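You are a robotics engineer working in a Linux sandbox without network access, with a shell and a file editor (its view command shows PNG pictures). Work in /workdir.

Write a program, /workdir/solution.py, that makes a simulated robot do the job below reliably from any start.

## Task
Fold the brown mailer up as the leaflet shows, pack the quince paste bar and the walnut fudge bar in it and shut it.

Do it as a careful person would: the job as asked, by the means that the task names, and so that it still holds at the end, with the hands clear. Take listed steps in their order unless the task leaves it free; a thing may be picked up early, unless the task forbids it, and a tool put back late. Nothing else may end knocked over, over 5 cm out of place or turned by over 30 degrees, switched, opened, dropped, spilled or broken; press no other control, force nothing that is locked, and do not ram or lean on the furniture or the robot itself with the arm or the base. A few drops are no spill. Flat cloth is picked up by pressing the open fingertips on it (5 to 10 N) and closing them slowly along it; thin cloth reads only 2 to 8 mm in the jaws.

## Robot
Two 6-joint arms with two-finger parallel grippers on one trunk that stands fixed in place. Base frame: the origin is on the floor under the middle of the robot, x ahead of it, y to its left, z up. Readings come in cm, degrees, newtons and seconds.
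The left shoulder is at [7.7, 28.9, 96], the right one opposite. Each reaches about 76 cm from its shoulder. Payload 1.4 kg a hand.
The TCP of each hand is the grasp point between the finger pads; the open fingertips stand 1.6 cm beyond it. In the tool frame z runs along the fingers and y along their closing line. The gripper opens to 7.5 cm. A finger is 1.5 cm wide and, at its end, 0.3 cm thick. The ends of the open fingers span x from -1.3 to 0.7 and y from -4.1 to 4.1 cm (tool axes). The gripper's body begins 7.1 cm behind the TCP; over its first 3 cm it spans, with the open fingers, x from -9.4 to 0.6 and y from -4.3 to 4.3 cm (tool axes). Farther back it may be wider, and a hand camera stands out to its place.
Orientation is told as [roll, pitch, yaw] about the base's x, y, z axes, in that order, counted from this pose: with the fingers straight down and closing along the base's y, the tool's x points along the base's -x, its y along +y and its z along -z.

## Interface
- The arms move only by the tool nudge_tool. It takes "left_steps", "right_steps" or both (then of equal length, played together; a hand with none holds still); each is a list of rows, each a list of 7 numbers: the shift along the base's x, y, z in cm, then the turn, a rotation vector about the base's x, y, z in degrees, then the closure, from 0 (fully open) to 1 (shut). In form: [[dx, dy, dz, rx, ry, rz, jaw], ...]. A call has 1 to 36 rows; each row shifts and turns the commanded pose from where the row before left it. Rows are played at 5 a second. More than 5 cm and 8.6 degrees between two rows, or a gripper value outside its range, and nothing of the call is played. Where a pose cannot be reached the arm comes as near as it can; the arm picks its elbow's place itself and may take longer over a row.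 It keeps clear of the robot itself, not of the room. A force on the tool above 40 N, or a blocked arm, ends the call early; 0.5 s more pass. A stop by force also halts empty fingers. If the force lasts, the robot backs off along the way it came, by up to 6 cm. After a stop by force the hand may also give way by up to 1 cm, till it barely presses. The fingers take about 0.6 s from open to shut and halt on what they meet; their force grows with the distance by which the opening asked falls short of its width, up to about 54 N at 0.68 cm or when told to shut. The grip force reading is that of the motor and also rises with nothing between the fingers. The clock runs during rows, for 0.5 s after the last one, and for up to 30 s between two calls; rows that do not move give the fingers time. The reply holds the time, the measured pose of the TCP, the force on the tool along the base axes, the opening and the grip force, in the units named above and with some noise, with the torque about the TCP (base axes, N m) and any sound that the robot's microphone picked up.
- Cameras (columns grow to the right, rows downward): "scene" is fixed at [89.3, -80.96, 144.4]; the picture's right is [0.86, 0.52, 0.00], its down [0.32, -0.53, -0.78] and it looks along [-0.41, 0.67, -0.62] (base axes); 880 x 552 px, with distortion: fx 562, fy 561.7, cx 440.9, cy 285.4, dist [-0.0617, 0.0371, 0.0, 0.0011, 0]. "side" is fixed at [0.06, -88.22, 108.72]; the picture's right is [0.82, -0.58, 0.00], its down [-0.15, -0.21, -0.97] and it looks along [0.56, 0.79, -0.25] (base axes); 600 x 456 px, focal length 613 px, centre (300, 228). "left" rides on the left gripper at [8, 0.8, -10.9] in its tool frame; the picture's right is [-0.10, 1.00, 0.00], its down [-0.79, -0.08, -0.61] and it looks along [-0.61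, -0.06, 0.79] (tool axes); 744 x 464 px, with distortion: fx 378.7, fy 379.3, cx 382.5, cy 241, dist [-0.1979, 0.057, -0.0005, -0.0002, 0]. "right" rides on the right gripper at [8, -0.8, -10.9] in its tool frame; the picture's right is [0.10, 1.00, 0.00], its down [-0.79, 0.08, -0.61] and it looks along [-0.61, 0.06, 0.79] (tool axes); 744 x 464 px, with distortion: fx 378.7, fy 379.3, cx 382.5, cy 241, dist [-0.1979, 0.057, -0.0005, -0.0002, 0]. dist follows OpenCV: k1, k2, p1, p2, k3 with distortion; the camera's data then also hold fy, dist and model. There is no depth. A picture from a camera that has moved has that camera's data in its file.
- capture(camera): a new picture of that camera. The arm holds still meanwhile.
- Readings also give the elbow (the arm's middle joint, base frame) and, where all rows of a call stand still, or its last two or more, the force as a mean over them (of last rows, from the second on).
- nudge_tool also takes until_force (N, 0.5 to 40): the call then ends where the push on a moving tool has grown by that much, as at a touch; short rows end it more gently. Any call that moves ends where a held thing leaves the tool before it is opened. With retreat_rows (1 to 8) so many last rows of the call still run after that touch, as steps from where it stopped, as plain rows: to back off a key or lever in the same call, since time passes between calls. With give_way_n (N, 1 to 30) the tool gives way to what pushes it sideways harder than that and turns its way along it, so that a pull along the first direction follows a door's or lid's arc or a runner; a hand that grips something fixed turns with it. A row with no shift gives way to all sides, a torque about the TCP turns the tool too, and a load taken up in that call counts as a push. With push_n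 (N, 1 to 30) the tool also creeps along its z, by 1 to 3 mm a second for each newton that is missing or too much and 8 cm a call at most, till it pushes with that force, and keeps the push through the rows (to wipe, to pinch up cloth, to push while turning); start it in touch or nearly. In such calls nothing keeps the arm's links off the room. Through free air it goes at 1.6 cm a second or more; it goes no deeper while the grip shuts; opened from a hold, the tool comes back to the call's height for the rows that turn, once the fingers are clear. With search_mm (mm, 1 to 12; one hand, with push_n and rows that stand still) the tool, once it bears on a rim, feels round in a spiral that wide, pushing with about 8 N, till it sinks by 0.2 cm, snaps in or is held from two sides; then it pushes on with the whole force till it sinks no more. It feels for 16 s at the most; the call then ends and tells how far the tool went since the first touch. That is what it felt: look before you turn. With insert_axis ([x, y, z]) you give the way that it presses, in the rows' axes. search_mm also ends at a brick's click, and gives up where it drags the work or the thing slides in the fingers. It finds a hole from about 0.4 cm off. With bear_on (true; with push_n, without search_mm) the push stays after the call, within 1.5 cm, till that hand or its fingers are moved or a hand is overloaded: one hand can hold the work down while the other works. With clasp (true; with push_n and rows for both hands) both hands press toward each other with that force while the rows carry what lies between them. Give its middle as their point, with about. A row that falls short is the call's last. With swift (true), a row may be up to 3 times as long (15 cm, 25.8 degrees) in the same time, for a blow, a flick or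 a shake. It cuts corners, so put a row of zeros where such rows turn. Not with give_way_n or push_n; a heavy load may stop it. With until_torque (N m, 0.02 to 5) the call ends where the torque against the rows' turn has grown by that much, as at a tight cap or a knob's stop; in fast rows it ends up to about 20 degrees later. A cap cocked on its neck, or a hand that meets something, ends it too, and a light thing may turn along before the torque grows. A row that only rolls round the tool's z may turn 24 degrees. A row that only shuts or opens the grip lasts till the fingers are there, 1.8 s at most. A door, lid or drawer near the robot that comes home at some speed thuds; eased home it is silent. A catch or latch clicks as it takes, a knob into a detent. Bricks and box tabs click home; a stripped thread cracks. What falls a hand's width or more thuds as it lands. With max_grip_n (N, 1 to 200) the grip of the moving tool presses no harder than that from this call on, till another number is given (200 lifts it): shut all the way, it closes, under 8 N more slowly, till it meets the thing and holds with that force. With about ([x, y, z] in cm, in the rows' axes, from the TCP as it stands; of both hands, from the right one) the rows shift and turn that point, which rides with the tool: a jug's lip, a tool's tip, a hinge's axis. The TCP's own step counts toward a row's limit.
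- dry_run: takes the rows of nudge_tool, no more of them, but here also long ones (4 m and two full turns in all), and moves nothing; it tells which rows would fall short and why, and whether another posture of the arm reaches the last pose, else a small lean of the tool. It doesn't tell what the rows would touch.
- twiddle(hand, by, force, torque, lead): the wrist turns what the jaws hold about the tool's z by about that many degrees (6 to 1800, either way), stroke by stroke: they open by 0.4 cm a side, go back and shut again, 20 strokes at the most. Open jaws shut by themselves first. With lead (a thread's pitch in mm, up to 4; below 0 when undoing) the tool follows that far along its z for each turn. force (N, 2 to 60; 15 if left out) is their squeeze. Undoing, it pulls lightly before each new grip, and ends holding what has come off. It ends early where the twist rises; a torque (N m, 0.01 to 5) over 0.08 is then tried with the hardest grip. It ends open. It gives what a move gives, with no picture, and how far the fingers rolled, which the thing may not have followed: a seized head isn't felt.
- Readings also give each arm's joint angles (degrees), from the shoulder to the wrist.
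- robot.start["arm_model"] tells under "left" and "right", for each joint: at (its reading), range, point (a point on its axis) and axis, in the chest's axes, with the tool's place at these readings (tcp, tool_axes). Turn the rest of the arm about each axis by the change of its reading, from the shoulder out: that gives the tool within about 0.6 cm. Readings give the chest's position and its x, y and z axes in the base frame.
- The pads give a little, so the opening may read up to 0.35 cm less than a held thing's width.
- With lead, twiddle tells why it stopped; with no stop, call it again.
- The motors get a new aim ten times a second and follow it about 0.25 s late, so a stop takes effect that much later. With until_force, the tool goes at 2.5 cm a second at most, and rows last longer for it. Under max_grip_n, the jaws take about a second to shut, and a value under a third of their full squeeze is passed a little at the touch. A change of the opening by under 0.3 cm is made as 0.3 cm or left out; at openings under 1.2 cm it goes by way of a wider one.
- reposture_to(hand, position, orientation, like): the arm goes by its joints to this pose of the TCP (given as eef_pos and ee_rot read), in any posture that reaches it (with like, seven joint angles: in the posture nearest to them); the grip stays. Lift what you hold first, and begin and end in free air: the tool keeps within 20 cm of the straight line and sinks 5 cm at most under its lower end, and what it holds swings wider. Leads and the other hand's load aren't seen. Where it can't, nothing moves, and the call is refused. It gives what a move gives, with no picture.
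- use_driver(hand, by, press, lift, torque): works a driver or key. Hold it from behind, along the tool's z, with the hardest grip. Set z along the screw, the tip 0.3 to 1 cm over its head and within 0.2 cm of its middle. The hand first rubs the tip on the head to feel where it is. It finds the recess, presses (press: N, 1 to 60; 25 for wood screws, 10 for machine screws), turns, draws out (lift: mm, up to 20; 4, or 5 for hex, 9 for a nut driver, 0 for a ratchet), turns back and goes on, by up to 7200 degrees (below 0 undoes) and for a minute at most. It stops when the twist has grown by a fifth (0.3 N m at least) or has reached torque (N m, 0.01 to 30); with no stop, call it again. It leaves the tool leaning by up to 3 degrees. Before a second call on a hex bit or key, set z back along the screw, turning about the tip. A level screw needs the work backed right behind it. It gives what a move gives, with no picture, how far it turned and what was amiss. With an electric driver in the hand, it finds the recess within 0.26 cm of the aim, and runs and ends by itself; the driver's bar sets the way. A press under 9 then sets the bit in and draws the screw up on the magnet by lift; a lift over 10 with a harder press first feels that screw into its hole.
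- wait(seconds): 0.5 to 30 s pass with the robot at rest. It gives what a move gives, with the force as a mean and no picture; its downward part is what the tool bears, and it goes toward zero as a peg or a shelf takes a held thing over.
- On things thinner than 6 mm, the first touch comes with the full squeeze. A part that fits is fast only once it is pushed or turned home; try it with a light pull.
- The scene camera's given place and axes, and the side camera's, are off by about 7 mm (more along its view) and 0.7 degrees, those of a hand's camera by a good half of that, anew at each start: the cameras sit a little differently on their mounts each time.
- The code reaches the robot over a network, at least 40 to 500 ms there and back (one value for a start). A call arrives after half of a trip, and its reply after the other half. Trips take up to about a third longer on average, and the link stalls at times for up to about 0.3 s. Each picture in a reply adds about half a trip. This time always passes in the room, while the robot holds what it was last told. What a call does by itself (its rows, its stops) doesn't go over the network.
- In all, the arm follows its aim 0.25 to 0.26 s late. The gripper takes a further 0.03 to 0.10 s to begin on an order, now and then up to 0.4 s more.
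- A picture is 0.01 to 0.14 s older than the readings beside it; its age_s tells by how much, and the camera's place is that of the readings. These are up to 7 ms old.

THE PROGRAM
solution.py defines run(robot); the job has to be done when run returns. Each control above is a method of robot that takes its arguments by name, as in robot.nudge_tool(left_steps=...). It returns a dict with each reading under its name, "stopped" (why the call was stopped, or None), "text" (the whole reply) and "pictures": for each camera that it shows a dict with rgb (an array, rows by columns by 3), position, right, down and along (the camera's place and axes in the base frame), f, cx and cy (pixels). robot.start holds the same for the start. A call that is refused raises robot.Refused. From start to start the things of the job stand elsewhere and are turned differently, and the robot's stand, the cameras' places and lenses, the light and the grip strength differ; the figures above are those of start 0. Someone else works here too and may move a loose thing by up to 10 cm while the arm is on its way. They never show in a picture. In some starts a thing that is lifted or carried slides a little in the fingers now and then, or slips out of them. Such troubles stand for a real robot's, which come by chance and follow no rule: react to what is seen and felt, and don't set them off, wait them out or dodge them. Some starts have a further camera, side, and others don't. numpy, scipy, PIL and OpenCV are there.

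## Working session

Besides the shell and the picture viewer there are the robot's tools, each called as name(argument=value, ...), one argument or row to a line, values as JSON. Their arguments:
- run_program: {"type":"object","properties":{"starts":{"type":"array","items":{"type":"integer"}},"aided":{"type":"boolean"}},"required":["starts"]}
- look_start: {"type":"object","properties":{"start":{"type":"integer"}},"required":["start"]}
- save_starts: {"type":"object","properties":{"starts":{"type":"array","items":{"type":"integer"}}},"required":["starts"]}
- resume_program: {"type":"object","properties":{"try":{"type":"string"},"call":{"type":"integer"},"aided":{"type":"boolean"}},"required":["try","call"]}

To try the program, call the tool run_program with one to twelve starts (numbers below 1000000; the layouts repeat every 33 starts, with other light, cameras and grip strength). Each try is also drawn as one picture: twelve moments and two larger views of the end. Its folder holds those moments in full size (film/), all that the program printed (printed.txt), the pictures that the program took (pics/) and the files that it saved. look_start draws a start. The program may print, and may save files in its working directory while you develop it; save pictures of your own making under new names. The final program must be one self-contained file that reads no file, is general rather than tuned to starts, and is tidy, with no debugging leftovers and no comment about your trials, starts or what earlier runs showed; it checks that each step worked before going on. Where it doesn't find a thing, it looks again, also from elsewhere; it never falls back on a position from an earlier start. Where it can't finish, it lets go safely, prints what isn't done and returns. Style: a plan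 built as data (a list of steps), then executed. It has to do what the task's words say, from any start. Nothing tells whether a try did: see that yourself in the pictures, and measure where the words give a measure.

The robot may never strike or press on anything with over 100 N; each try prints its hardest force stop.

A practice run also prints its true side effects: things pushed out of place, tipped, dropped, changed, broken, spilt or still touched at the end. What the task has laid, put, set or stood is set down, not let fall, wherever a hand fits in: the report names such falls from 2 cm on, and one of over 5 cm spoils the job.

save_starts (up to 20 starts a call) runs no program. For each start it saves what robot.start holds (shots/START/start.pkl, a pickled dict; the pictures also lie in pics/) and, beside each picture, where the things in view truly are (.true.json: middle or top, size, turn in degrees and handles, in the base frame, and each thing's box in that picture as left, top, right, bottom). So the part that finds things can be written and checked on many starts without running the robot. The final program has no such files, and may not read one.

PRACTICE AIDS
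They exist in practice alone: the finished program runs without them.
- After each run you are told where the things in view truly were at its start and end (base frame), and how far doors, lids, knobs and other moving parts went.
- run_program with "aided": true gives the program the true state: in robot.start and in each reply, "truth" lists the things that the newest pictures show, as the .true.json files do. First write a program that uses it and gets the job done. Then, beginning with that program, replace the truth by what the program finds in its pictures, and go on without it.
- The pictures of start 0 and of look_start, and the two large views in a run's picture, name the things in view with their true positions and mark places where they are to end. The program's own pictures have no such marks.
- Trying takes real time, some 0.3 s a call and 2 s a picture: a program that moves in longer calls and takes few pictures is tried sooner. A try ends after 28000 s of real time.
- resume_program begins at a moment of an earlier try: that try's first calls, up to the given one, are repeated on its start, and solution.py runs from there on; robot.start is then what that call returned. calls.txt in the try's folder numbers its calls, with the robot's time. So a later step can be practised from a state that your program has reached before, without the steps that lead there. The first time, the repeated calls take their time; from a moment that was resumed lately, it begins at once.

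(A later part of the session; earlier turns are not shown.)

```bash
cd /workdir; cat src/60_skills.py
```

```text
# ---------------------------------------------------------------- handling the card

TABLE_FRICTION = 0.42
EAR_FOLDED = 70
AHEAD = vec(1, 0, 0)
FACING = vec(41, 0, -90)        # the mailer's place once its front and back wall stand: lid away from the robot


def hand_toward(direction):
    return "left" if direction[1] > 0 else "right"


def homeward(body, hand, point):
    return unit(level(body.arms[hand].points[0] - point))


def ease_off(body, shifts):
    """Take the push off hands where they have got to, and draw them away."""
    routes = {}
    for hand, shift in shifts.items():
        arm = body.arms[hand]
        here = replace(arm.aim, point=arm.tip(arm.aim.at))
        routes[hand] = [here.moved(0.1 * unit(shift)), here.moved(shift)]
    body.move(routes)


def crosswise(body):
    """Where the flat blank is to lie: with its lid to the left or to the right, whichever is nearer."""
    yaw = 180 * round(body.belief.place[2] / 180)
    return vec(body.depth, -9 * cos(yaw), yaw)


def next_drag(place, goal):
    """The shift and turn of one drag. The blank is turned before it is slid away from the robot."""
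    gap = goal - place
    if abs(gap[2]) > 25:
        gap[0] = min(gap[0], 0)
    return gap


def drag_blank(body, press=9):
    """Slide and turn the flat blank under two fingertips, or slide it under one where only one reaches."""
    middle, gap = body.at(0, 0, BOARD), next_drag(body.belief.place, crosswise(body))
    near, shares = hand_toward(middle), np.linspace(0, 1, 7)
    for spots, gap in (({hand: 8 * bearing(-90 * SIDE[hand] - gap[2] / 2) for hand in HANDS}, gap),
                       ({near: 4 * homeward(body, near, middle)}, level(gap))):
        routes = {}
        for hand, spot in spots.items():
            points = np.array([middle + level(gap) * share + turn(UP * gap * share) @ spot for share in shares])
            home = homeward(body, hand, points[3])
            tool, ways = leaning(32, home, home), unit(np.gradient(points, axis=0))
            down = Aim(points[0], tool, 1)
            routes[hand] = [down.moved(8 * UP), down.moved(0.5 * UP), down.moved(0, -press * UP)]
            routes[hand] += [Aim(point, tool, 1, press * (TABLE_FRICTION * way - UP)) for point, way in zip(points, ways)]
        if body.reaches(routes):
            break
    body.travel({hand: route[0] for hand, route in routes.items()})
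    if body.look() > 1.5:
        raise Trouble("the mailer has been moved")
    body.move({hand: route[1] for hand, route in routes.items()}, pace=2.5)
    body.move({hand: route[2:] for hand, route in routes.items()}, pace=1, rest=1)
    ease_off(body, {hand: 6 * UP for hand in routes})
    body.belief.state[Belief.PLACE] += gap
    body.belief.loosen(2, 6)


def hold_down(body, hand, point, tool, press=20):
    down = Aim(point, tool, 1)
    body.move({hand: [withdrawn(down, 7), withdrawn(down, 0.7)]}, pace=3)
    body.move({hand: down.moved(0, -press * UP)}, pace=0.6)


def against_holder(body, hand, aims, **options):
    """Take one hand through its aims while the other holds the mailer down and takes up half the sideways push."""
    hold = body.arms[OTHER[hand]].aim
    body.move({hand: aims, OTHER[hand]: [hold.moved(0, hold.force * UP - level(aim.force) / 2) for aim in aims]},
              **options)


def spot(name, reach, along, depth=0.0):
    """A point of the flat blank: from a panel's hinge outward, along the hinge, and below the panel's middle."""
    panel = PANELS[name]
    return panel.pivot + panel.out * reach + panel.axis * along - UP * depth


def springback(name, angle):
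    """The moment with which a crease resists being folded slowly."""
    return PANELS[name].stiffness * min(angle, 0.35 * angle + 12)


def pry(body, hand, name, along, push, angle=34):
    """Press a finger against a flat panel's edge and raise it by friction, so that it stays a little off the table."""
    panel = PANELS[name]
    out = body.way(*panel.out)
    tool = leaning(15, out, np.cross(out, UP) * -np.sign(np.cross(out, UP)[0]))
    edge = spot(name, panel.reach, along, 0.05)
    touch = Aim(body.at(*edge), tool, 0.55, at=pad(tool, out, 0.45 * FULL_OPENING))
    body.travel({hand: touch.moved(1.5 * out + 6 * UP)})
    body.move({hand: touch.moved(1.2 * out + 0.7 * UP)}, pace=3)
    route = [touch.moved(1.2 * out, -2 * UP), touch.moved(0, -2 * UP - 5 * out), touch.moved(0, -2 * UP - push * out)]
    against_holder(body, hand, route, pace=0.5)
    route = []
    for now in np.linspace(0, angle, 5):
        place = body.panel(name, {name: now})
        force = place[:3, :3] @ (-push * panel.out + UP * (1 + 2 * springback(name, now) / panel.reach))
        route.append(replace(touch, point=carry(place, edge), force=force))
    against_holder(body, hand, route, pace=0.2, rest=10)
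    here = replace(touch, point=body.arms[hand].tip(touch.at))
    against_holder(body, hand, [here.moved(0.5 * out), here.moved(2 * out)], pace=1)
    body.belief.guess(name, 10, 8)


def pry_open(body, hand, name, along):
    """Pry a flat panel up, harder each time, till a fingertip fits under its edge."""
    for push in (15, 18, 21):
        if body.belief.angle(name) < 9:
            pry(body, hand, name, along, push)
            body.look()
    if body.belief.angle(name) < 7:
        raise Trouble(f"the {name} does not come off the table")


def pressing(body, name, angles, point, tool, extra=0.0):
    """The aim at which a shut fingertip holds a panel, and the creases that it hangs on, at these angles."""
    place = body.panel(name, angles)
    force = springback(name, angles[name]) / ((point - PANELS[name].pivot) @ PANELS[name].out) + extra
    return Aim(carry(place, point), tool, 1, place[:3, 2] * force)


def near_side(body):
    """The sign of u on the robot's side, when the mailer lies crosswise."""
    return -np.sign(body.way(1, 0, 0)[0])


def wall_aims(body, name, angles, reach=4.6, **options):
    """The aims at which a fingertip holds the front or the back wall at these angles."""
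    panel = PANELS[name]
    point = spot(name, reach, 3 * near_side(body) * panel.axis[0], 0.4)
    tool = leaning(55, body.way(*panel.out), -AHEAD)
    return [pressing(body, name, {name: angle}, point, tool, **options) for angle in angles]


def slip_under(body, hand, name, u, depth):
    """Slide a shut fingertip along the table under the raised edge of a panel."""
    panel = PANELS[name]
    out = body.way(*panel.out)
    low = Aim(body.at(u, 0, 0.3) + out * (panel.hinge + panel.reach), leaning(55, out, -AHEAD), 1)
    body.move({hand: [low.moved(2 * out + 2 * UP), low.moved(1.5 * out, -1.5 * UP)]}, pace=1.5)
    body.trace({hand: [low.moved(-share * depth * out, -3 * out) for share in (0.3, 0.7, 1)]})


def raise_front_wall(body):
    body.belief.settle()
    back, u = body.way(0, 1, 0), 3 * near_side(body)
    hand, tool = hand_toward(-back), leaning(25, back, -AHEAD)
    body.travel({OTHER[hand]: Aim(body.at(u, 6, 10), tool, 1)})
    hold_down(body, OTHER[hand], body.at(u, 2, BOARD), tool)
    pry_open(body, hand, "front wall", -u)
    slip_under(body, hand, "front wall", u, 1.8)
    body.belief.guess("front wall", 50, 15)
    body.trace({hand: wall_aims(body, "front wall", (25, 45, 65, 85, 100, 100))})
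    body.move({hand: [aim.moved(0) for aim in wall_aims(body, "front wall", (70, 40))]})
    ease_off(body, {hand: -6 * back + 5 * UP, OTHER[hand]: 3 * back + 9 * UP})


def raise_back_wall(body):
    """Lift the lid by its tuck flap till the back wall stays off the table, then get behind that wall and raise it."""
    back, u = body.way(0, 1, 0), 3 * near_side(body)
    hand, holding, tool = hand_toward(back), leaning(32, -back, -AHEAD), leaning(55, back, -AHEAD)
    holder = OTHER[hand]

    def around(radius, angle):
        return Aim(body.at(u, 5.65 + radius * cos(angle), radius * sin(angle)), tool, 1)

    body.travel({holder: Aim(body.at(0, -6, 13), holding, 1), hand: Aim(body.at(0, 32, 12), leaning(15, back, -AHEAD), 0.55)})
    lying = body.belief.angle("back wall") < 20
    if lying and body.belief.angle("tuck flap") < 9:
        body.move({holder: Aim(body.at(0, 10, 9), holding, 1)}, pace=3)
        hold_down(body, holder, body.at(u, 17.5, BOARD), holding)
        pry_open(body, hand, "tuck flap", u)
        ease_off(body, {holder: 8 * UP})
    hold_down(body, holder, body.at(u, -1.5, BOARD), holding)
    body.belief.guess("back wall", 50, 15)
    if lying:
        slip_under(body, hand, "tuck flap", u, 3)
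        body.move({hand: [around(19.7 - angle / 90, angle) for angle in range(10, 101, 15)]}, pace=1.2, rest=8)
        body.move({hand: [around(20, 80), around(24, 55)]}, pace=2.5)
    body.move({hand: [around(25, 30), around(17, 11)]}, pace=2.5)
    body.trace({hand: [around(9, 19)] + wall_aims(body, "back wall", (40, 55, 70, 85, 100, 100))})
    body.move({hand: [aim.moved(0) for aim in wall_aims(body, "back wall", (70, 40))]})
    ease_off(body, {hand: 5 * back + 1 * UP, holder: -3 * back + 9 * UP})
    body.move({hand: body.arms[hand].aim.moved(14 * back + 5 * UP)}, pace=3)
    body.belief.guess("lid", 0, 5)


def squeeze_walls(body, angle=148):
    """Fold the front and the back wall toward each other, so far that they spring back to upright."""
    walls = {hand_toward(body.way(*PANELS[name].out)): name for name in ("front wall", "back wall")}
    outs = {hand: body.way(*PANELS[name].out) for hand, name in walls.items()}
    firsts = {hand: wall_aims(body, name, [body.belief.angle(name)], 5.2)[0] for hand, name in walls.items()}
    body.travel({hand: aim.moved(17 * outs[hand] + 6 * UP) for hand, aim in firsts.items()})
    body.move({hand: [aim.moved(4 * outs[hand]), aim.moved(outs[hand])] for hand, aim in firsts.items()})
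    routes = {}
    for hand, name in walls.items():
        routes[hand] = [aim.moved(0, level(aim.force) * 0.7) for aim in wall_aims(body, name, (70, 85), 4.9)]
        routes[hand] += wall_aims(body, name, (100, 115, 130), 4.9)
        routes[hand] += wall_aims(body, name, [141], 4.9, extra=6) + wall_aims(body, name, [angle] * 3, 4.9, extra=13)
    body.trace(routes, rest=2)
    body.wait(4)
    body.move({hand: [aim.moved(0, aim.force * share) for aim, share in zip(wall_aims(body, name, (120, 95, 70)), (0.6, 0.1, 0))]
               for hand, name in walls.items()}, pace=1)
    body.move({hand: body.arms[hand].aim.moved(9 * outs[hand] + 3 * UP) for hand in HANDS})
    for name in walls.values():
        body.belief.guess(name, 87, 6)
    for hand in HANDS:
        body.belief.guess(f"{hand} front ear", -7, 10)
        body.belief.guess(f"{hand} back ear", -15, 12)
    body.belief.guess("lid", -6, 5)
    body.belief.loosen(1.5, 4)


def gap_to(body, goal):
    return np.r_[goal[:2] - body.belief.place[:2], wrap(goal[2] - body.belief.place[2])]


def turn_by_front_wall(body):
    """Pinch the standing front wall and turn the mailer to face the robot, as far as the wrist allows."""
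    place, wall, gap = body.belief.place.copy(), body.panel("front wall"), gap_to(body, FACING)
    hand = hand_toward(body.at(0, -20, 0))
    grip, floor = carry(wall, spot("front wall", 2.6, 0)), body.panel("floor")
    upright = wall[:3, :3] @ PANELS["front wall"].out

    def stroke(side, share):
        across = side * wall[:3, 0]
        start = pose(grip, np.stack([across, np.cross(-upright, across), -upright], 1))
        places = [panel_poses(place + gap * part, [])["floor"] @ np.linalg.inv(floor) @ start
                  for part in np.linspace(0, share, 7)]
        return [Aim(there[:3, 3], there[:3, :3], 1) for there in places]

    side, share = next((side, share) for share in np.linspace(1, 0, 11) for side in (1, -1)
                       if body.reaches({hand: stroke(side, share)}, margin=8))
    route = stroke(side, share)
    start = replace(route[0], jaw=0.55)
    body.travel({hand: start.moved(9 * upright)})
    body.move({hand: start})
    body.move({hand: route[0]}, rest=4, max_grip_n=15)
    body.move({hand: route[1:]}, pace=1)
    end = replace(route[-1], jaw=0.6)
    body.move({hand: [end, end]}, rest=2)
    body.move({hand: end.moved(9 * UP)})
    body.belief.state[Belief.PLACE] += gap * share
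    body.belief.loosen(1, 4)
    for name in ("front wall", "back wall"):
        body.belief.guess(name, body.belief.angle(name) - 2, 3)


def in_box(hand, out=15, back=28, roll=0):
    """A tool that leans to its own side and toward the robot, its camera turned from the robot toward that side."""
    up = unit(vec(-np.tan(np.radians(back)), -SIDE[hand] * np.tan(np.radians(out)), 1))
    return leaning(np.degrees(np.arccos(up[2])), level(up), bearing(180 + SIDE[hand] * roll))


def fold_ear(body, hand, wall, angle=146):
    """Sweep an ear inward past square. The fingertip pushes low, so that the ear's wall is swayed little."""
    name, end = f"{hand} {wall} ear", 1 if wall == "back" else -1

    def aim(now, reach, height):
        back = np.interp(now, (30, 90), (10, 20) if wall == "back" else (20, 5))
        point = vec(SIDE[hand] * (9 + reach), end * (5.65 + height), -0.25)
        push = pressing(body, name, {name: now}, point, in_box(hand, 30, back, -72))
        return push.moved(0, push.force - UP * np.linalg.norm(push.force) * 0.6 * (now > 80))

    first = aim(body.belief.angle(name) - 25, 4.4, 2.2).moved(0)
    outside = first.moved(body.way(SIDE[hand] * 6, 0, 0))
    body.move({hand: [outside.moved(8 * UP), outside, first]}, pace=2)
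    path = [(10, 4.4, 2.2), (40, 4.3, 2.4), (70, 4, 2.8), (95, 3.7, 2.6), (115, 3.7, 2.1), (132, 3.7, 1.7)]
    body.trace({hand: [aim(*step) for step in path + [(angle, 3.7, 1.3)] * 3]}, rest=1)
    body.move({hand: [aim(115, 3.7, 1.5).moved(0, -UP), aim(90, 3.7, 1.5).moved(0), aim(65, 3.7, 1.5).moved(0)]}, pace=1)
    body.move({hand: body.arms[hand].aim.moved(body.way(SIDE[hand] * 6, 0, 4))})
    body.belief.guess(name, 85, 10)


def fold_ears(body, hand):
    body.travel({hand: Aim(body.at(SIDE[hand] * 20, 0, 13), in_box(hand, 30, 5, -72), 1)})
    hold_floor(body, OTHER[hand])
    for wall in ("front", "back"):
        if body.belief.angle(f"{hand} {wall} ear") < EAR_FOLDED:
            fold_ear(body, hand, wall)
            body.belief.guess(f"{wall} wall", min(body.belief.angle(f"{wall} wall"), 81), 4)
    leave_floor(body, OTHER[hand])


def flap(hand, rise, curl):
    """The crease angles of a side flap whose outer wall has risen and whose inner wall has curled so far."""
    return {f"{hand} outer wall": rise, f"{hand} wall top": curl / 2, f"{hand} inner wall": curl / 2}


def astride(body, hand, lean, back=25):
    """A tool whose jaws close across a side wall, leaning outward and toward the robot."""
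    front = body.way(0, -1, 0)
    return turn(np.cross(UP, body.way(SIDE[hand], 0, 0)) * lean) @ leaning(back, front, front)


def pry_flap(body, hand, push):
    """Press a finger against a side flap's edge and curl it up by friction."""
    name, out = f"{hand} inner wall", body.way(SIDE[hand], 0, 0)
    edge = spot(name, 5.9, 0, 0.05)

    def aim(curl, push):
        place, tool = body.panel(name, flap(hand, 0, curl)), astride(body, hand, 15 - curl / 3, 0)
        force = place[:3, :3] @ (-push * PANELS[name].out + UP * (1 + 2 * springback(name, curl / 2) / 5.9))
        return Aim(carry(place, edge), tool, 0.55, force, pad(tool, out, 0.45 * FULL_OPENING))

    touch = aim(0, 0).moved(0)
    body.travel({hand: touch.moved(1.2 * out + 8 * UP)})
    body.move({hand: touch.moved(1.2 * out + 0.7 * UP)}, pace=3)
    against_holder(body, hand, [touch.moved(1.2 * out, -2 * UP), touch.moved(0, -2 * UP - 0.8 * push * out)], pace=0.5)
    for curl, share in ((0, 0.8), (10, 1), (25, 1), (40, 0.8), (55, 0.6)):
        against_holder(body, hand, [aim(curl, push * share)], pace=0.2, rest=6 * (curl > 50))
    here = replace(body.arms[hand].aim, point=body.arms[hand].tip(touch.at))
    against_holder(body, hand, [here.moved(0.5 * out), here.moved(4.5 * out)], pace=1)
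    body.belief.guess(f"{hand} wall top", 10, 6)
    body.belief.guess(name, 10, 6)


def roll_aims(body, hand, path):
    """Aims for the inner fingertip on a side flap. Where no opening is given, the outer one backs the outer wall."""
    name, out = f"{hand} inner wall", body.way(SIDE[hand], 0, 0)
    point, aims = spot(name, 4.4, 0, 0.2) - (0, 1, 0), []
    for rise, curl, lean, opening in path:
        tool = astride(body, hand, lean, np.interp(lean, (30, 55), (25, 12)))
        push = pressing(body, name, flap(hand, rise, curl), point, tool)
        if opening is None:
            opening = (9.55 - abs(body.local(push.point)[0])) / cos(lean)
            push.force = push.force * UP - 2 * out
        aims.append(replace(push, jaw=1 - opening / FULL_OPENING, at=pad(tool, -out, opening)))
    return aims


def straighten_walls(body, hand):
    """Nudge the front and the back wall upright: leaning, they hold their ears too high for a side flap to roll over."""
    out, back = body.way(SIDE[hand], 0, 0), body.way(0, 1, 0)
    touch = Aim(body.at(SIDE[hand] * 7.5, -6.2, 3.2), in_box(hand, 30, 20, -72), 1)
    body.travel({hand: touch.moved(-3.5 * back + 8 * UP)})
    body.move({hand: [touch.moved(-3.5 * back), touch.moved(0, 2 * back)]}, pace=1.5, rest=6)
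    body.move({hand: [touch.moved(-1.5 * back), touch.moved(-3 * back + 11 * UP)]}, pace=1.5)
    touch = Aim(body.at(SIDE[hand] * 7.8, 6.5, 2.8), astride(body, hand, 50, 0), 1)
    way_in = [touch.moved(10 * out + 5 * back + 10 * UP), touch.moved(8 * out + 5 * back), touch.moved(5 * back)]
    body.travel({hand: touch.moved(10 * out - 8 * back + 12 * UP)})
    body.move({hand: way_in}, pace=2.5)
    body.move({hand: touch.moved(0, -2 * back)}, pace=1, rest=6)
    body.move({hand: [touch.moved(1.5 * back), touch.moved(8 * out + 2 * back), touch.moved(12 * out + 8 * UP)]})
    for name in ("front wall", "back wall"):
        body.belief.guess(name, 86, 4)


def hold_floor(body, hand):
    tool = in_box(hand, 10, 24)
    body.travel({hand: Aim(body.at(SIDE[hand] * 4, -5, 13), tool, 1)})
    hold_down(body, hand, body.at(SIDE[hand] * 2, -0.3, BOARD), tool)


def leave_floor(body, hand):
    ease_off(body, {hand: -12 * in_box(hand, 10, 24)[:, 2]})
    body.move({hand: body.arms[hand].aim.moved(body.way(SIDE[hand] * 14, 0, 0))}, pace=3)


def roll_flap(body, hand):
    """Roll a side flap up, over the ears and down into the box, and squeeze it till its tabs click into the floor."""
    out = body.way(SIDE[hand], 0, 0)
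    if body.belief.angle(f"{hand} outer wall") < 25:
        low = Aim(body.at(SIDE[hand] * 21.5, -1, 0.4), astride(body, hand, 55, 12), 1)
        body.move({hand: [low.moved(3 * out + 2 * UP), low.moved(2 * out), low.moved(-0.8 * out)]}, pace=1.5)
        path = [(10, 28, 55, 0), (30, 40, 55, 0), (50, 50, 45, 3), (70, 62, 35, 6)]
    else:
        path = [(40, 45, 35, 6), (60, 58, 35, 6)]
        body.travel({hand: roll_aims(body, hand, path)[0].moved(2 * out + 2 * UP)})
    body.trace({hand: roll_aims(body, hand, path + [(84, 78, 30, 6.6), (90, 95, 22, None), (90, 110, 14, None)])})
    leave_floor(body, OTHER[hand])
    body.trace({hand: roll_aims(body, hand, [(90, 120, 6, None)] + [(90, curl, 0, None) for curl in (135, 150, 162)])})


def lock_flap(body, hand):
    """Squeeze a rolled flap till its tabs stand over the slots, then ease the grip and stroke it down till they click."""
    arm, tool = body.arms[hand], astride(body, hand, 0)
    shut = Aim(body.at(SIDE[hand] * 8.8, -1, 2.1), tool, 1)
    body.sounds.clear()
    for squeeze, grip, push in ((25, 6, 8), (35, 5, 12), (45, 8, 15)):
        body.move({hand: replace(shut.moved(body.way(-SIDE[hand] * 0.5, 0, 0)), jaw=0.58)}, rest=2)
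        body.move({hand: shut}, rest=8, max_grip_n=squeeze)
        if arm.opening < 1.2:
            body.move({hand: shut}, rest=4, max_grip_n=grip)
            body.move({hand: shut.moved(-0.5 * UP, -push * UP)}, rest=6)
        if "click" in "".join(body.sounds):
            body.done.add(f"{hand} lock")
            break
    angles = (89.6, 81, 98) if f"{hand} lock" in body.done else (90, 70, 109) if arm.opening < 1.2 else (50, 35, 35)
    for name, angle in zip(flap(hand, 0, 0), angles):
        body.belief.guess(name, angle, 0.3 if arm.opening < 1.2 else 15)
    here = replace(shut, point=arm.tip())
    body.move({hand: [here, replace(here, jaw=0.5)]}, rest=2)
    body.move({hand: arm.aim.moved(-9 * tool[:, 2])})
    body.belief.loosen(1, 4)


def fold_side(body, hand):
    """Fold a side flap over its ears into a double wall."""
    belief = body.belief
    if belief.angle(f"{hand} outer wall") > 80:
        above = Aim(body.at(SIDE[hand] * 8.9, -1, 11), astride(body, hand, 0), 0.58)
        body.travel({hand: above})
    else:
        hold_floor(body, OTHER[hand])
        if f"{OTHER[hand]} lock" not in body.done:
            straighten_walls(body, hand)
        for push in (8, 10, 12):
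            if sum(map(belief.angle, flap(hand, 0, 0))) < 9:
                pry_flap(body, hand, push)
                body.look()
        roll_flap(body, hand)
    lock_flap(body, hand)
    if f"{hand} lock" in body.done:
        for wall in ("front", "back"):
            belief.guess(f"{hand} {wall} ear", 89.5, 0.3)
            belief.guess(f"{wall} wall", 89.5, 1.5)
```

```bash
cd /workdir; cat src/65_bars.py src/70_lid.py src/80_plan.py
```

```text
# ---------------------------------------------------------------- handling the bars

BAR_GRIP = 5
WORK_WIDTH = 37         # the folding needs the table clear this far to either side


@dataclass(frozen=True)
class Bar:
    """A kind of bar: its wrapper's colour, its size, and the height at which it is to lie in the box."""
    name: str
    colour: str
    size: tuple
    shelf: float

    def marks(self, height):
        """Points on the coloured border of its top; and points on its label and on what is around it."""
        length, width, top = self.size[0] / 2, self.size[1] / 2, [height + self.size[2]]
        ends = block((0.5 - length, 1.2 - length, length - 1.2, length - 0.5), (0.4 - width, 0, width - 0.4), top)
        rim = block((-3, 0, 3), (0.2 - width, width - 0.2), top)
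        label = block((-3, 0, 3), (-0.7, 0.7), top)
        sides = block((-length, -3, 0, 3, length), (-width - 0.8, width + 0.8), top)
        tips = block((-length - 0.6, length + 0.6), (-1.5, 0, 1.5), top)
        return np.vstack([ends, rim]), np.vstack([label, sides, tips])

    def find(self, pictures, middle, span, height=0.0):
        """Its place (x, y, yaw) within a span around a middle, or None."""
        views = [(picture, picture.likeness(self.colour), *self.marks(height)) for picture in pictures]
        place, match = search(views, middle, span, (1, 1, 12), 5)
        return place if match > 0.47 else None

    def rim(self, place):
        corners = block(np.linspace(-0.5, 0.5, 7), (-0.5, 0.5), [0]) * self.size
        return carry(pose(level(place), turn(UP * place)), corners)


QUINCE = Bar("quince paste bar", "red", (13.0, 4.6, 1.9), BOARD)
FUDGE = Bar("walnut fudge bar", "yellow", (12.5, 4.4, 1.7), BOARD + QUINCE.size[2])


def find_bar(body, bar):
    """Look for a bar on the table in the last pictures, and then from other places."""
    body.bars[bar] = bar.find(body.pictures, vec(46, 0, 0), (26, 60, 90))
    for y, side in ((36, 170), (20, 150), (46, 185)):
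        if body.bars[bar] is None:
            body.travel({hand: viewpoint(vec(50, -s * y, TABLE), bearing(-s * side), 44, 50) for hand, s in SIDE.items()},
                        rest=1)
            pictures = [body.picture(camera) for camera in ("scene",) + HANDS]
            body.bars[bar] = bar.find(pictures, vec(46, 0, 0), (26, 60, 90))
    if body.bars[bar] is None:
        raise Trouble(f"the {bar.name} is not to be seen")
    return body.bars[bar]


def bar_grips(body, hand, place, leans=(20, 30)):
    """The ways to hold a bar across its middle that a hand reaches; the tool leans toward one end of it."""
    middle, end = vec(*place[:2], TABLE + 0.55), bearing(place[2])
    end = end * np.sign(end @ homeward(body, hand, middle))
    grips = [Aim(middle, leaning(lean, side * end, side * end), 0) for lean in leans for side in (1, -1)]
    return [grip for grip in grips if body.reaches({hand: [over_bar(grip), grip]}, margin=5)]


def over_bar(grip):
    """The aim from which the hand's camera sees the whole of a bar that it is about to take."""
    return grip.moved(9 * UP + 6 * unit(level(grip.axes[:, 0])))


def rake(body, hand, place):
    """Hook both fingertips behind a bar that lies out of reach and draw it nearer."""
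    middle = vec(*place[:2], TABLE + 0.6)
    home, across = homeward(body, hand, middle), bearing(place[2] + 90)
    way = unit(home + 0.5 * across * np.sign(across @ home))
    beyond = -(4.2 + 6 * abs(bearing(place[2]) @ way)) * way
    hook = Aim(middle, leaning(48, way, way), 0.3)
    body.travel({hand: hook.moved(7 * UP + 4 * way)})
    body.move({hand: [hook.moved(beyond + 3 * UP), hook.moved(beyond)]}, pace=1.5)
    body.move({hand: hook.moved(9 * way, 1.5 * way)}, pace=1)
    ease_off(body, {hand: 7 * UP - 2 * way})


def take_bar(body, bar, leans):
    """Go to a bar, make sure of where it lies now, grip it lightly and lift it just off the table. Gives the hand."""
    place = find_bar(body, bar)
    hand = hand_toward(place)
    if not bar_grips(body, hand, place, leans):
        rake(body, hand, place)
        raise Trouble(f"the {bar.name} had to be drawn nearer first")
    for _ in range(3):
        grips = bar_grips(body, hand, place, leans)
        if not grips:
            break
        body.travel({hand: over_bar(grips[0])}, rest=1)
        aimed, place = place, bar.find([body.picture(hand)], place, (12, 12, 90))
        if place is None:
            break
        if np.linalg.norm(level(place - aimed)) < 2 and abs(wrap(2 * (place - aimed)[2])) < 30:
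            tool = turn(UP * wrap(2 * (place - aimed)[2]) / 2) @ grips[0].axes
            grip = Aim(vec(*place[:2], grips[0].point[2]), tool, 0)
            body.move({hand: [grip.moved(3.5 * UP), grip]}, pace=1.8)
            body.move({hand: replace(grip, jaw=1)}, rest=9, max_grip_n=BAR_GRIP)
            body.move({hand: replace(grip.moved(1.3 * UP), jaw=1)}, pace=1)
            still_held(body, hand, bar)
            return hand
    raise Trouble(f"the {bar.name} has been moved")


def still_held(body, hand, bar):
    if abs(body.arms[hand].opening - bar.size[1]) > 0.6:
        raise Trouble(f"the {bar.name} is not in the jaws")


def set_bar_down(body, hand, bar, aim):
    """Lower a held bar till it rests, open the jaws a little and draw them out."""
    still_held(body, hand, bar)
    body.move({hand: [aim.moved(1.3 * UP), aim.moved(-0.2 * UP)]}, pace=1.2, rest=1)
    free = replace(aim, jaw=1 - (bar.size[1] + 0.9) / FULL_OPENING)
    body.move({hand: free}, rest=3)
    body.move({hand: [free.moved(2.5 * UP), free.moved(9 * UP)]}, pace=1.5)


def room_around(body, bar, place):
    """How far a bar at this place lies from the blank's way to where it is folded, and from the room for folding."""
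    start, goal, rim = body.belief.place, crosswise(body), bar.rim(place)
    turned = start + next_drag(start, goal)
    card = np.vstack([panel.rim[::3] for panel in PANELS.values()])
    swept = np.vstack([carry(pose(level(there), turn(UP * there)), card)
                       for there in np.r_[np.linspace(start, turned, 9)[1:], [goal]]])
    return min(np.linalg.norm(rim[:, None] - swept, axis=2).min() - 1, abs(rim[:, 1]).min() - WORK_WIDTH)


def out_of_the_way(body, bar):
    place = body.bars.get(bar)
    return place is not None and room_around(body, bar, place) > -0.5 and bar_grips(body, hand_toward(place), place, [20])


def clear_bar(body, bar):
    """Put a bar aside where it is clear of the folding, unless it lies so already."""
    find_bar(body, bar)
    if out_of_the_way(body, bar):
        return
    hand = take_bar(body, bar, (20, 30))
    held = body.arms[hand].aim
    spots = [vec(x, -SIDE[hand] * y, 0) for y in (42, 45, 48) for x in (43, 47)]
    spot = max(spots, key=lambda place: min(room_around(body, bar, place), 2))
    end = unit(level(held.axes[:, 0]))
    aside = Aim(vec(*spot[:2], TABLE + 0.55), turn(UP * wrap(180 - np.degrees(np.arctan2(end[1], end[0])))) @ held.axes, 1)
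    body.travel({hand: aside.moved(1.3 * UP)}, pace=2)
    set_bar_down(body, hand, bar, aside)
    body.bars[bar] = spot


def pack_bar(body, bar):
    """Lay a bar lengthwise in the middle of the box, on whatever lies there already."""
    hand = take_bar(body, bar, [20])
    out = body.way(SIDE[hand], 0, 0)
    inside = Aim(body.at(0, -0.2, bar.shelf + 0.55), turn(body.way(11, 0, 0)) @ leaning(20, out, out), 1)
    above = replace(inside, point=body.at(0, -1.5, 8.5))
    body.travel({hand: replace(inside, point=body.at(SIDE[hand] * 22, -3, 2.5))}, pace=2)
    still_held(body, hand, bar)
    if body.look(hand) > 1:
        inside, above = replace(inside, point=body.at(0, -0.2, bar.shelf + 0.55)), replace(inside, point=body.at(0, -1.5, 8.5))
    body.move({hand: [above.moved(20 * out), above]}, pace=2)
    still_held(body, hand, bar)
    body.move({hand: replace(inside, point=body.at(0, -0.6, 6))}, pace=1)
    set_bar_down(body, hand, bar, inside)
    body.move({hand: viewpoint(body.at(0, 0, 2), body.way(SIDE[hand] * 0.8, -0.6, 0), 27, 72)}, pace=3, rest=1)
    place = bar.find([body.picture(hand)], body.belief.place, (4, 4, 36), bar.shelf)
    if place is not None and abs(body.local(place)[0]) < 1.5:
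        body.done.add(bar)


# ---------------------------------------------------------------- shutting the lid

def slanting(out, up, lean):
    """A tool that lies in a panel's plane and leans outward from `up`, its camera on the outer side."""
    along, across = -sin(lean) * out - cos(lean) * up, cos(lean) * out - sin(lean) * up
    return np.stack([across, np.cross(along, across), along], 1)


def tuck_grip(body, hand, tuck, lid, press=0.0, jaw=1):
    """The aim at which a hand pinches the tuck flap and presses down through the lid, so that the box stays put."""
    place = body.panel("tuck flap", {"tuck flap": max(tuck, 8 - lid), "lid": lid})
    tool = slanting(place[:3, 0] * SIDE[hand], place[:3, 1], 38)
    return Aim(carry(place, spot("tuck flap", 1.6, 0)), tool, jaw, -press * UP)


def pinch_tuck(body, hand):
    angles = body.belief.angle("tuck flap"), body.belief.angle("lid")
    first = tuck_grip(body, hand, *angles, jaw=0.4)
    body.travel({hand: withdrawn(first, 6).moved(body.way(SIDE[hand] * 10, 0, 0))})
    body.move({hand: [withdrawn(first, 6), first]}, pace=1.5)
    body.move({hand: tuck_grip(body, hand, *angles)}, rest=4, max_grip_n=20)


def release_tuck(body, hand, tuck, lid):
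    body.move({hand: [tuck_grip(body, hand, tuck, lid), tuck_grip(body, hand, tuck, lid, jaw=0.6)]}, pace=0.5, rest=2)
    clear = withdrawn(body.arms[hand].aim, 7)
    body.move({hand: [clear, clear.moved(body.way(SIDE[hand] * 16, 0, 0))]})
    body.belief.guess("tuck flap", tuck, 8)
    body.belief.guess("lid", lid, 8)


def fold_wing(body, hand):
    """Sweep a wing forward and squeeze it against the lid, so far that it springs back to square."""
    name, holder, place = f"{hand} wing", OTHER[hand], body.panel("lid", {"lid": 0})
    tool = slanting(place[:3, 0] * SIDE[hand], place[:3, 1], 60) @ turn(180 * UP)

    def fork(now, share, opening=None):
        point, opening = vec(SIDE[hand] * 12.3, 18.4, -0.2), opening or 2.3 + 4.1 * sin(np.clip(now, -20, 90))
        push = pressing(body, name, {name: now, "lid": 0}, point, tool)
        return replace(push, jaw=1 - opening / FULL_OPENING, at=pad(tool, place[:3, 2], opening), force=push.force * share)

    pinch_tuck(body, holder)
    body.move({holder: tuck_grip(body, holder, 0, 0, 8)}, pace=0.5)
    start = min(body.belief.angle(name) - 25, 60)
    first = fork(start, 0)
    body.travel({hand: withdrawn(first, 6)})
    body.move({hand: first})
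    sweep = [fork(now, 0.6) for now in np.linspace(start + 35, 128, 6)]
    body.trace({hand: sweep + [fork(138, 0.5, 3.8), fork(150, 0.3, 2.3)]}, rest=1)
    body.wait(5)
    body.move({hand: [fork(130, 0.2, 4.5), fork(100, 0), fork(70, 0)]}, pace=0.8)
    body.move({hand: body.arms[hand].aim.moved(body.way(SIDE[hand] * 12, 0, 3))})
    release_tuck(body, holder, 0, 0)
    body.belief.guess(name, 90, 8)


def crease_tuck(body, hand="right", angle=95):
    """Bend the tuck flap forward, and then the lid, till its wings are in the box."""
    pinch_tuck(body, hand)
    now = body.belief.angle("tuck flap")
    body.move({hand: [tuck_grip(body, hand, *step, 7) for step in np.linspace((now, -3), (angle, -15), 8)]}, pace=0.5, rest=12)
    body.move({hand: [tuck_grip(body, hand, 75, -8, 4), tuck_grip(body, hand, 52, 0, 4)]}, pace=0.5)
    body.trace({hand: [tuck_grip(body, hand, *step, 3) for step in ((48, 12), (45, 22), (42, 29), (38, 35))]}, rest=2)
    body.wait(3)
    body.move({hand: tuck_grip(body, hand, 43, 26)}, pace=0.5)
    release_tuck(body, hand, 48, 16)


def back_box(body, hand):
    """Set a finger against the middle of the back wall, nudging the box a little to be sure of the touch."""
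    out, back = body.way(SIDE[hand], 0, 0), body.way(0, 1, 0)
    tool = turn(UP * 11 * SIDE[hand]) @ turn(body.way(-8, 0, 0)) @ leaning(45, out, -out)
    touch = Aim(body.at(-SIDE[hand] * 1.5, 6.3, 4.6), tool, 1)
    body.travel({hand: touch.moved(14 * out + 2.5 * back + 5 * UP)})
    body.move({hand: [touch.moved(2 * out + 2.5 * back + 3 * UP), touch.moved(2 * back)]})
    body.move({hand: touch}, pace=0.4, rest=2)


def tuck_in(body, hand="right", opening=3.7):
    """With one finger on the tuck flap and one on the lid, steer the flap inside the front wall and shut the lid."""
    back_box(body, OTHER[hand])
    body.look(shift=1, yaw=4)
    out, backer = body.way(SIDE[hand], 0, 0), body.arms[OTHER[hand]]
    backing = replace(backer.aim, point=backer.tip())

    def tool_for(lid):
        return turn(body.way(max(lid - 34, 12), 0, 0)) @ leaning(18, out, out)

    def fork(now, lid):
        push = pressing(body, "tuck flap", {"tuck flap": now, "lid": lid}, spot("tuck flap", 3.3, 0, 0.35), tool_for(lid))
        return replace(push, jaw=1 - opening / FULL_OPENING, at=pad(push.axes, body.way(0, -1, 0), opening),
                       force=push.force * np.interp(now, (55, 105), (0, 1)))

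    def cap(lid, push, opening=6.5):
        place, tool = body.panel("lid", {"lid": lid}), tool_for(min(lid, 70))
        return Aim(carry(place, spot("lid", 8.2, 0, 0.35)), tool, 1 - opening / FULL_OPENING, push * place[:3, 2],
                   pad(tool, UP, opening))

    first = fork(body.belief.angle("tuck flap") - 15, body.belief.angle("lid"))
    body.travel({hand: withdrawn(first, 4)})
    body.move({hand: first}, pace=1.5)
    path = [(54, 26), (59, 37), (67, 45), (80, 47), (95, 49), (107, 51), (112, 52), (112, 58), (111, 64), (109, 70), (109, 70)]
    forks = [fork(*step) for step in path]
    body.trace({hand: forks, backer.name: [backing.moved(0, -0.7 * level(aim.force)) for aim in forks]}, rest=1)
    body.move({hand: [cap(71, 2, opening), cap(72, 2)], backer.name: [backing, backing.moved(body.way(0, 1, 0))]}, pace=0.5)
    body.move({hand: [cap(80, 3), cap(90, 4), cap(92, 10)]}, pace=0.5, rest=25)
    ease_off(body, {hand: 8 * UP, backer.name: -8 * backing.axes[:, 2]})
    body.belief.guess("lid", 88, 10)
    body.belief.guess("tuck flap", 88, 10)
    body.belief.loosen(1, 4)


# ---------------------------------------------------------------- the plan

def folded(least, *creases):
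    return lambda body: min(map(body.belief.angle, creases)) >= least


def noted(what):
    return lambda body: what in body.done


def placed(goal, leeway):
    return lambda body: (abs(gap_to(body, goal(body))) < leeway).all()


@dataclass
class Step:
    goal: str
    action: Callable
    check: Callable
    tries: int = 3


PLAN = [
    Step("find the mailer", survey, noted("survey"), 2),
    *(Step(f"clear the {bar.name} out of the way", partial(clear_bar, bar=bar), partial(out_of_the_way, bar=bar), 5)
      for bar in (QUINCE, FUDGE)),
    Step("lay the blank crosswise", drag_blank, placed(crosswise, (1.8, 2.5, 7)), 7),
    Step("raise the front wall", raise_front_wall, folded(35, "front wall")),
    Step("raise the back wall", raise_back_wall, folded(35, "back wall")),
    Step("stand both walls upright", squeeze_walls, folded(78, "front wall", "back wall")),
    Step("turn the mailer to face the robot", turn_by_front_wall, placed(lambda body: FACING, (1.5, 2.5, 5)), 5),
    *(Step(f"fold the {hand} ears in", partial(fold_ears, hand=hand),
           folded(EAR_FOLDED, f"{hand} front ear", f"{hand} back ear")) for hand in HANDS),
    *(Step(f"fold and lock the {hand} side wall", partial(fold_side, hand=hand), noted(f"{hand} lock"))
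      for hand in reversed(HANDS)),
    *(Step(f"pack the {bar.name}", partial(pack_bar, bar=bar), noted(bar), 4) for bar in (QUINCE, FUDGE)),
    *(Step(f"fold the {hand} wing", partial(fold_wing, hand=hand), folded(82, f"{hand} wing")) for hand in HANDS),
    Step("fold the tuck flap", crease_tuck, folded(38, "tuck flap")),
    Step("shut the lid", tuck_in, folded(85, "lid")),
]


def let_go(body):
    """Take the push off both hands, open their jaws a little and draw them out."""
    for hand, arm in body.arms.items():
        free = Aim(arm.tip(), arm.true_pose()[:3, :3], max(0, 1 - (arm.opening + 1) / FULL_OPENING))
        with suppress(Trouble):
            body.move({hand: free}, rest=3)
            body.move({hand: withdrawn(free, 8)})


def carry_out(body, step):
    """Try a step, and stand back and look after each try, till its check holds."""
    for _ in range(step.tries):
        if step.check(body):
            break
        try:
            step.action(body)
        except (Trouble, body.robot.Refused) as trouble:
            print(f"{step.goal}: {trouble}")
            let_go(body)
        stand_back(body)
    return step.check(body)


def run(robot):
    body = Body(robot)
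    for number, step in enumerate(PLAN):
        try:
            if carry_out(body, step):
                continue
        except (Trouble, robot.Refused) as trouble:
            print(f"{step.goal}: {trouble}")
            let_go(body)
        print("Not done:", "; ".join(step.goal for step in PLAN[number:]))
        return
    print("The mailer is folded, packed and shut.")
```

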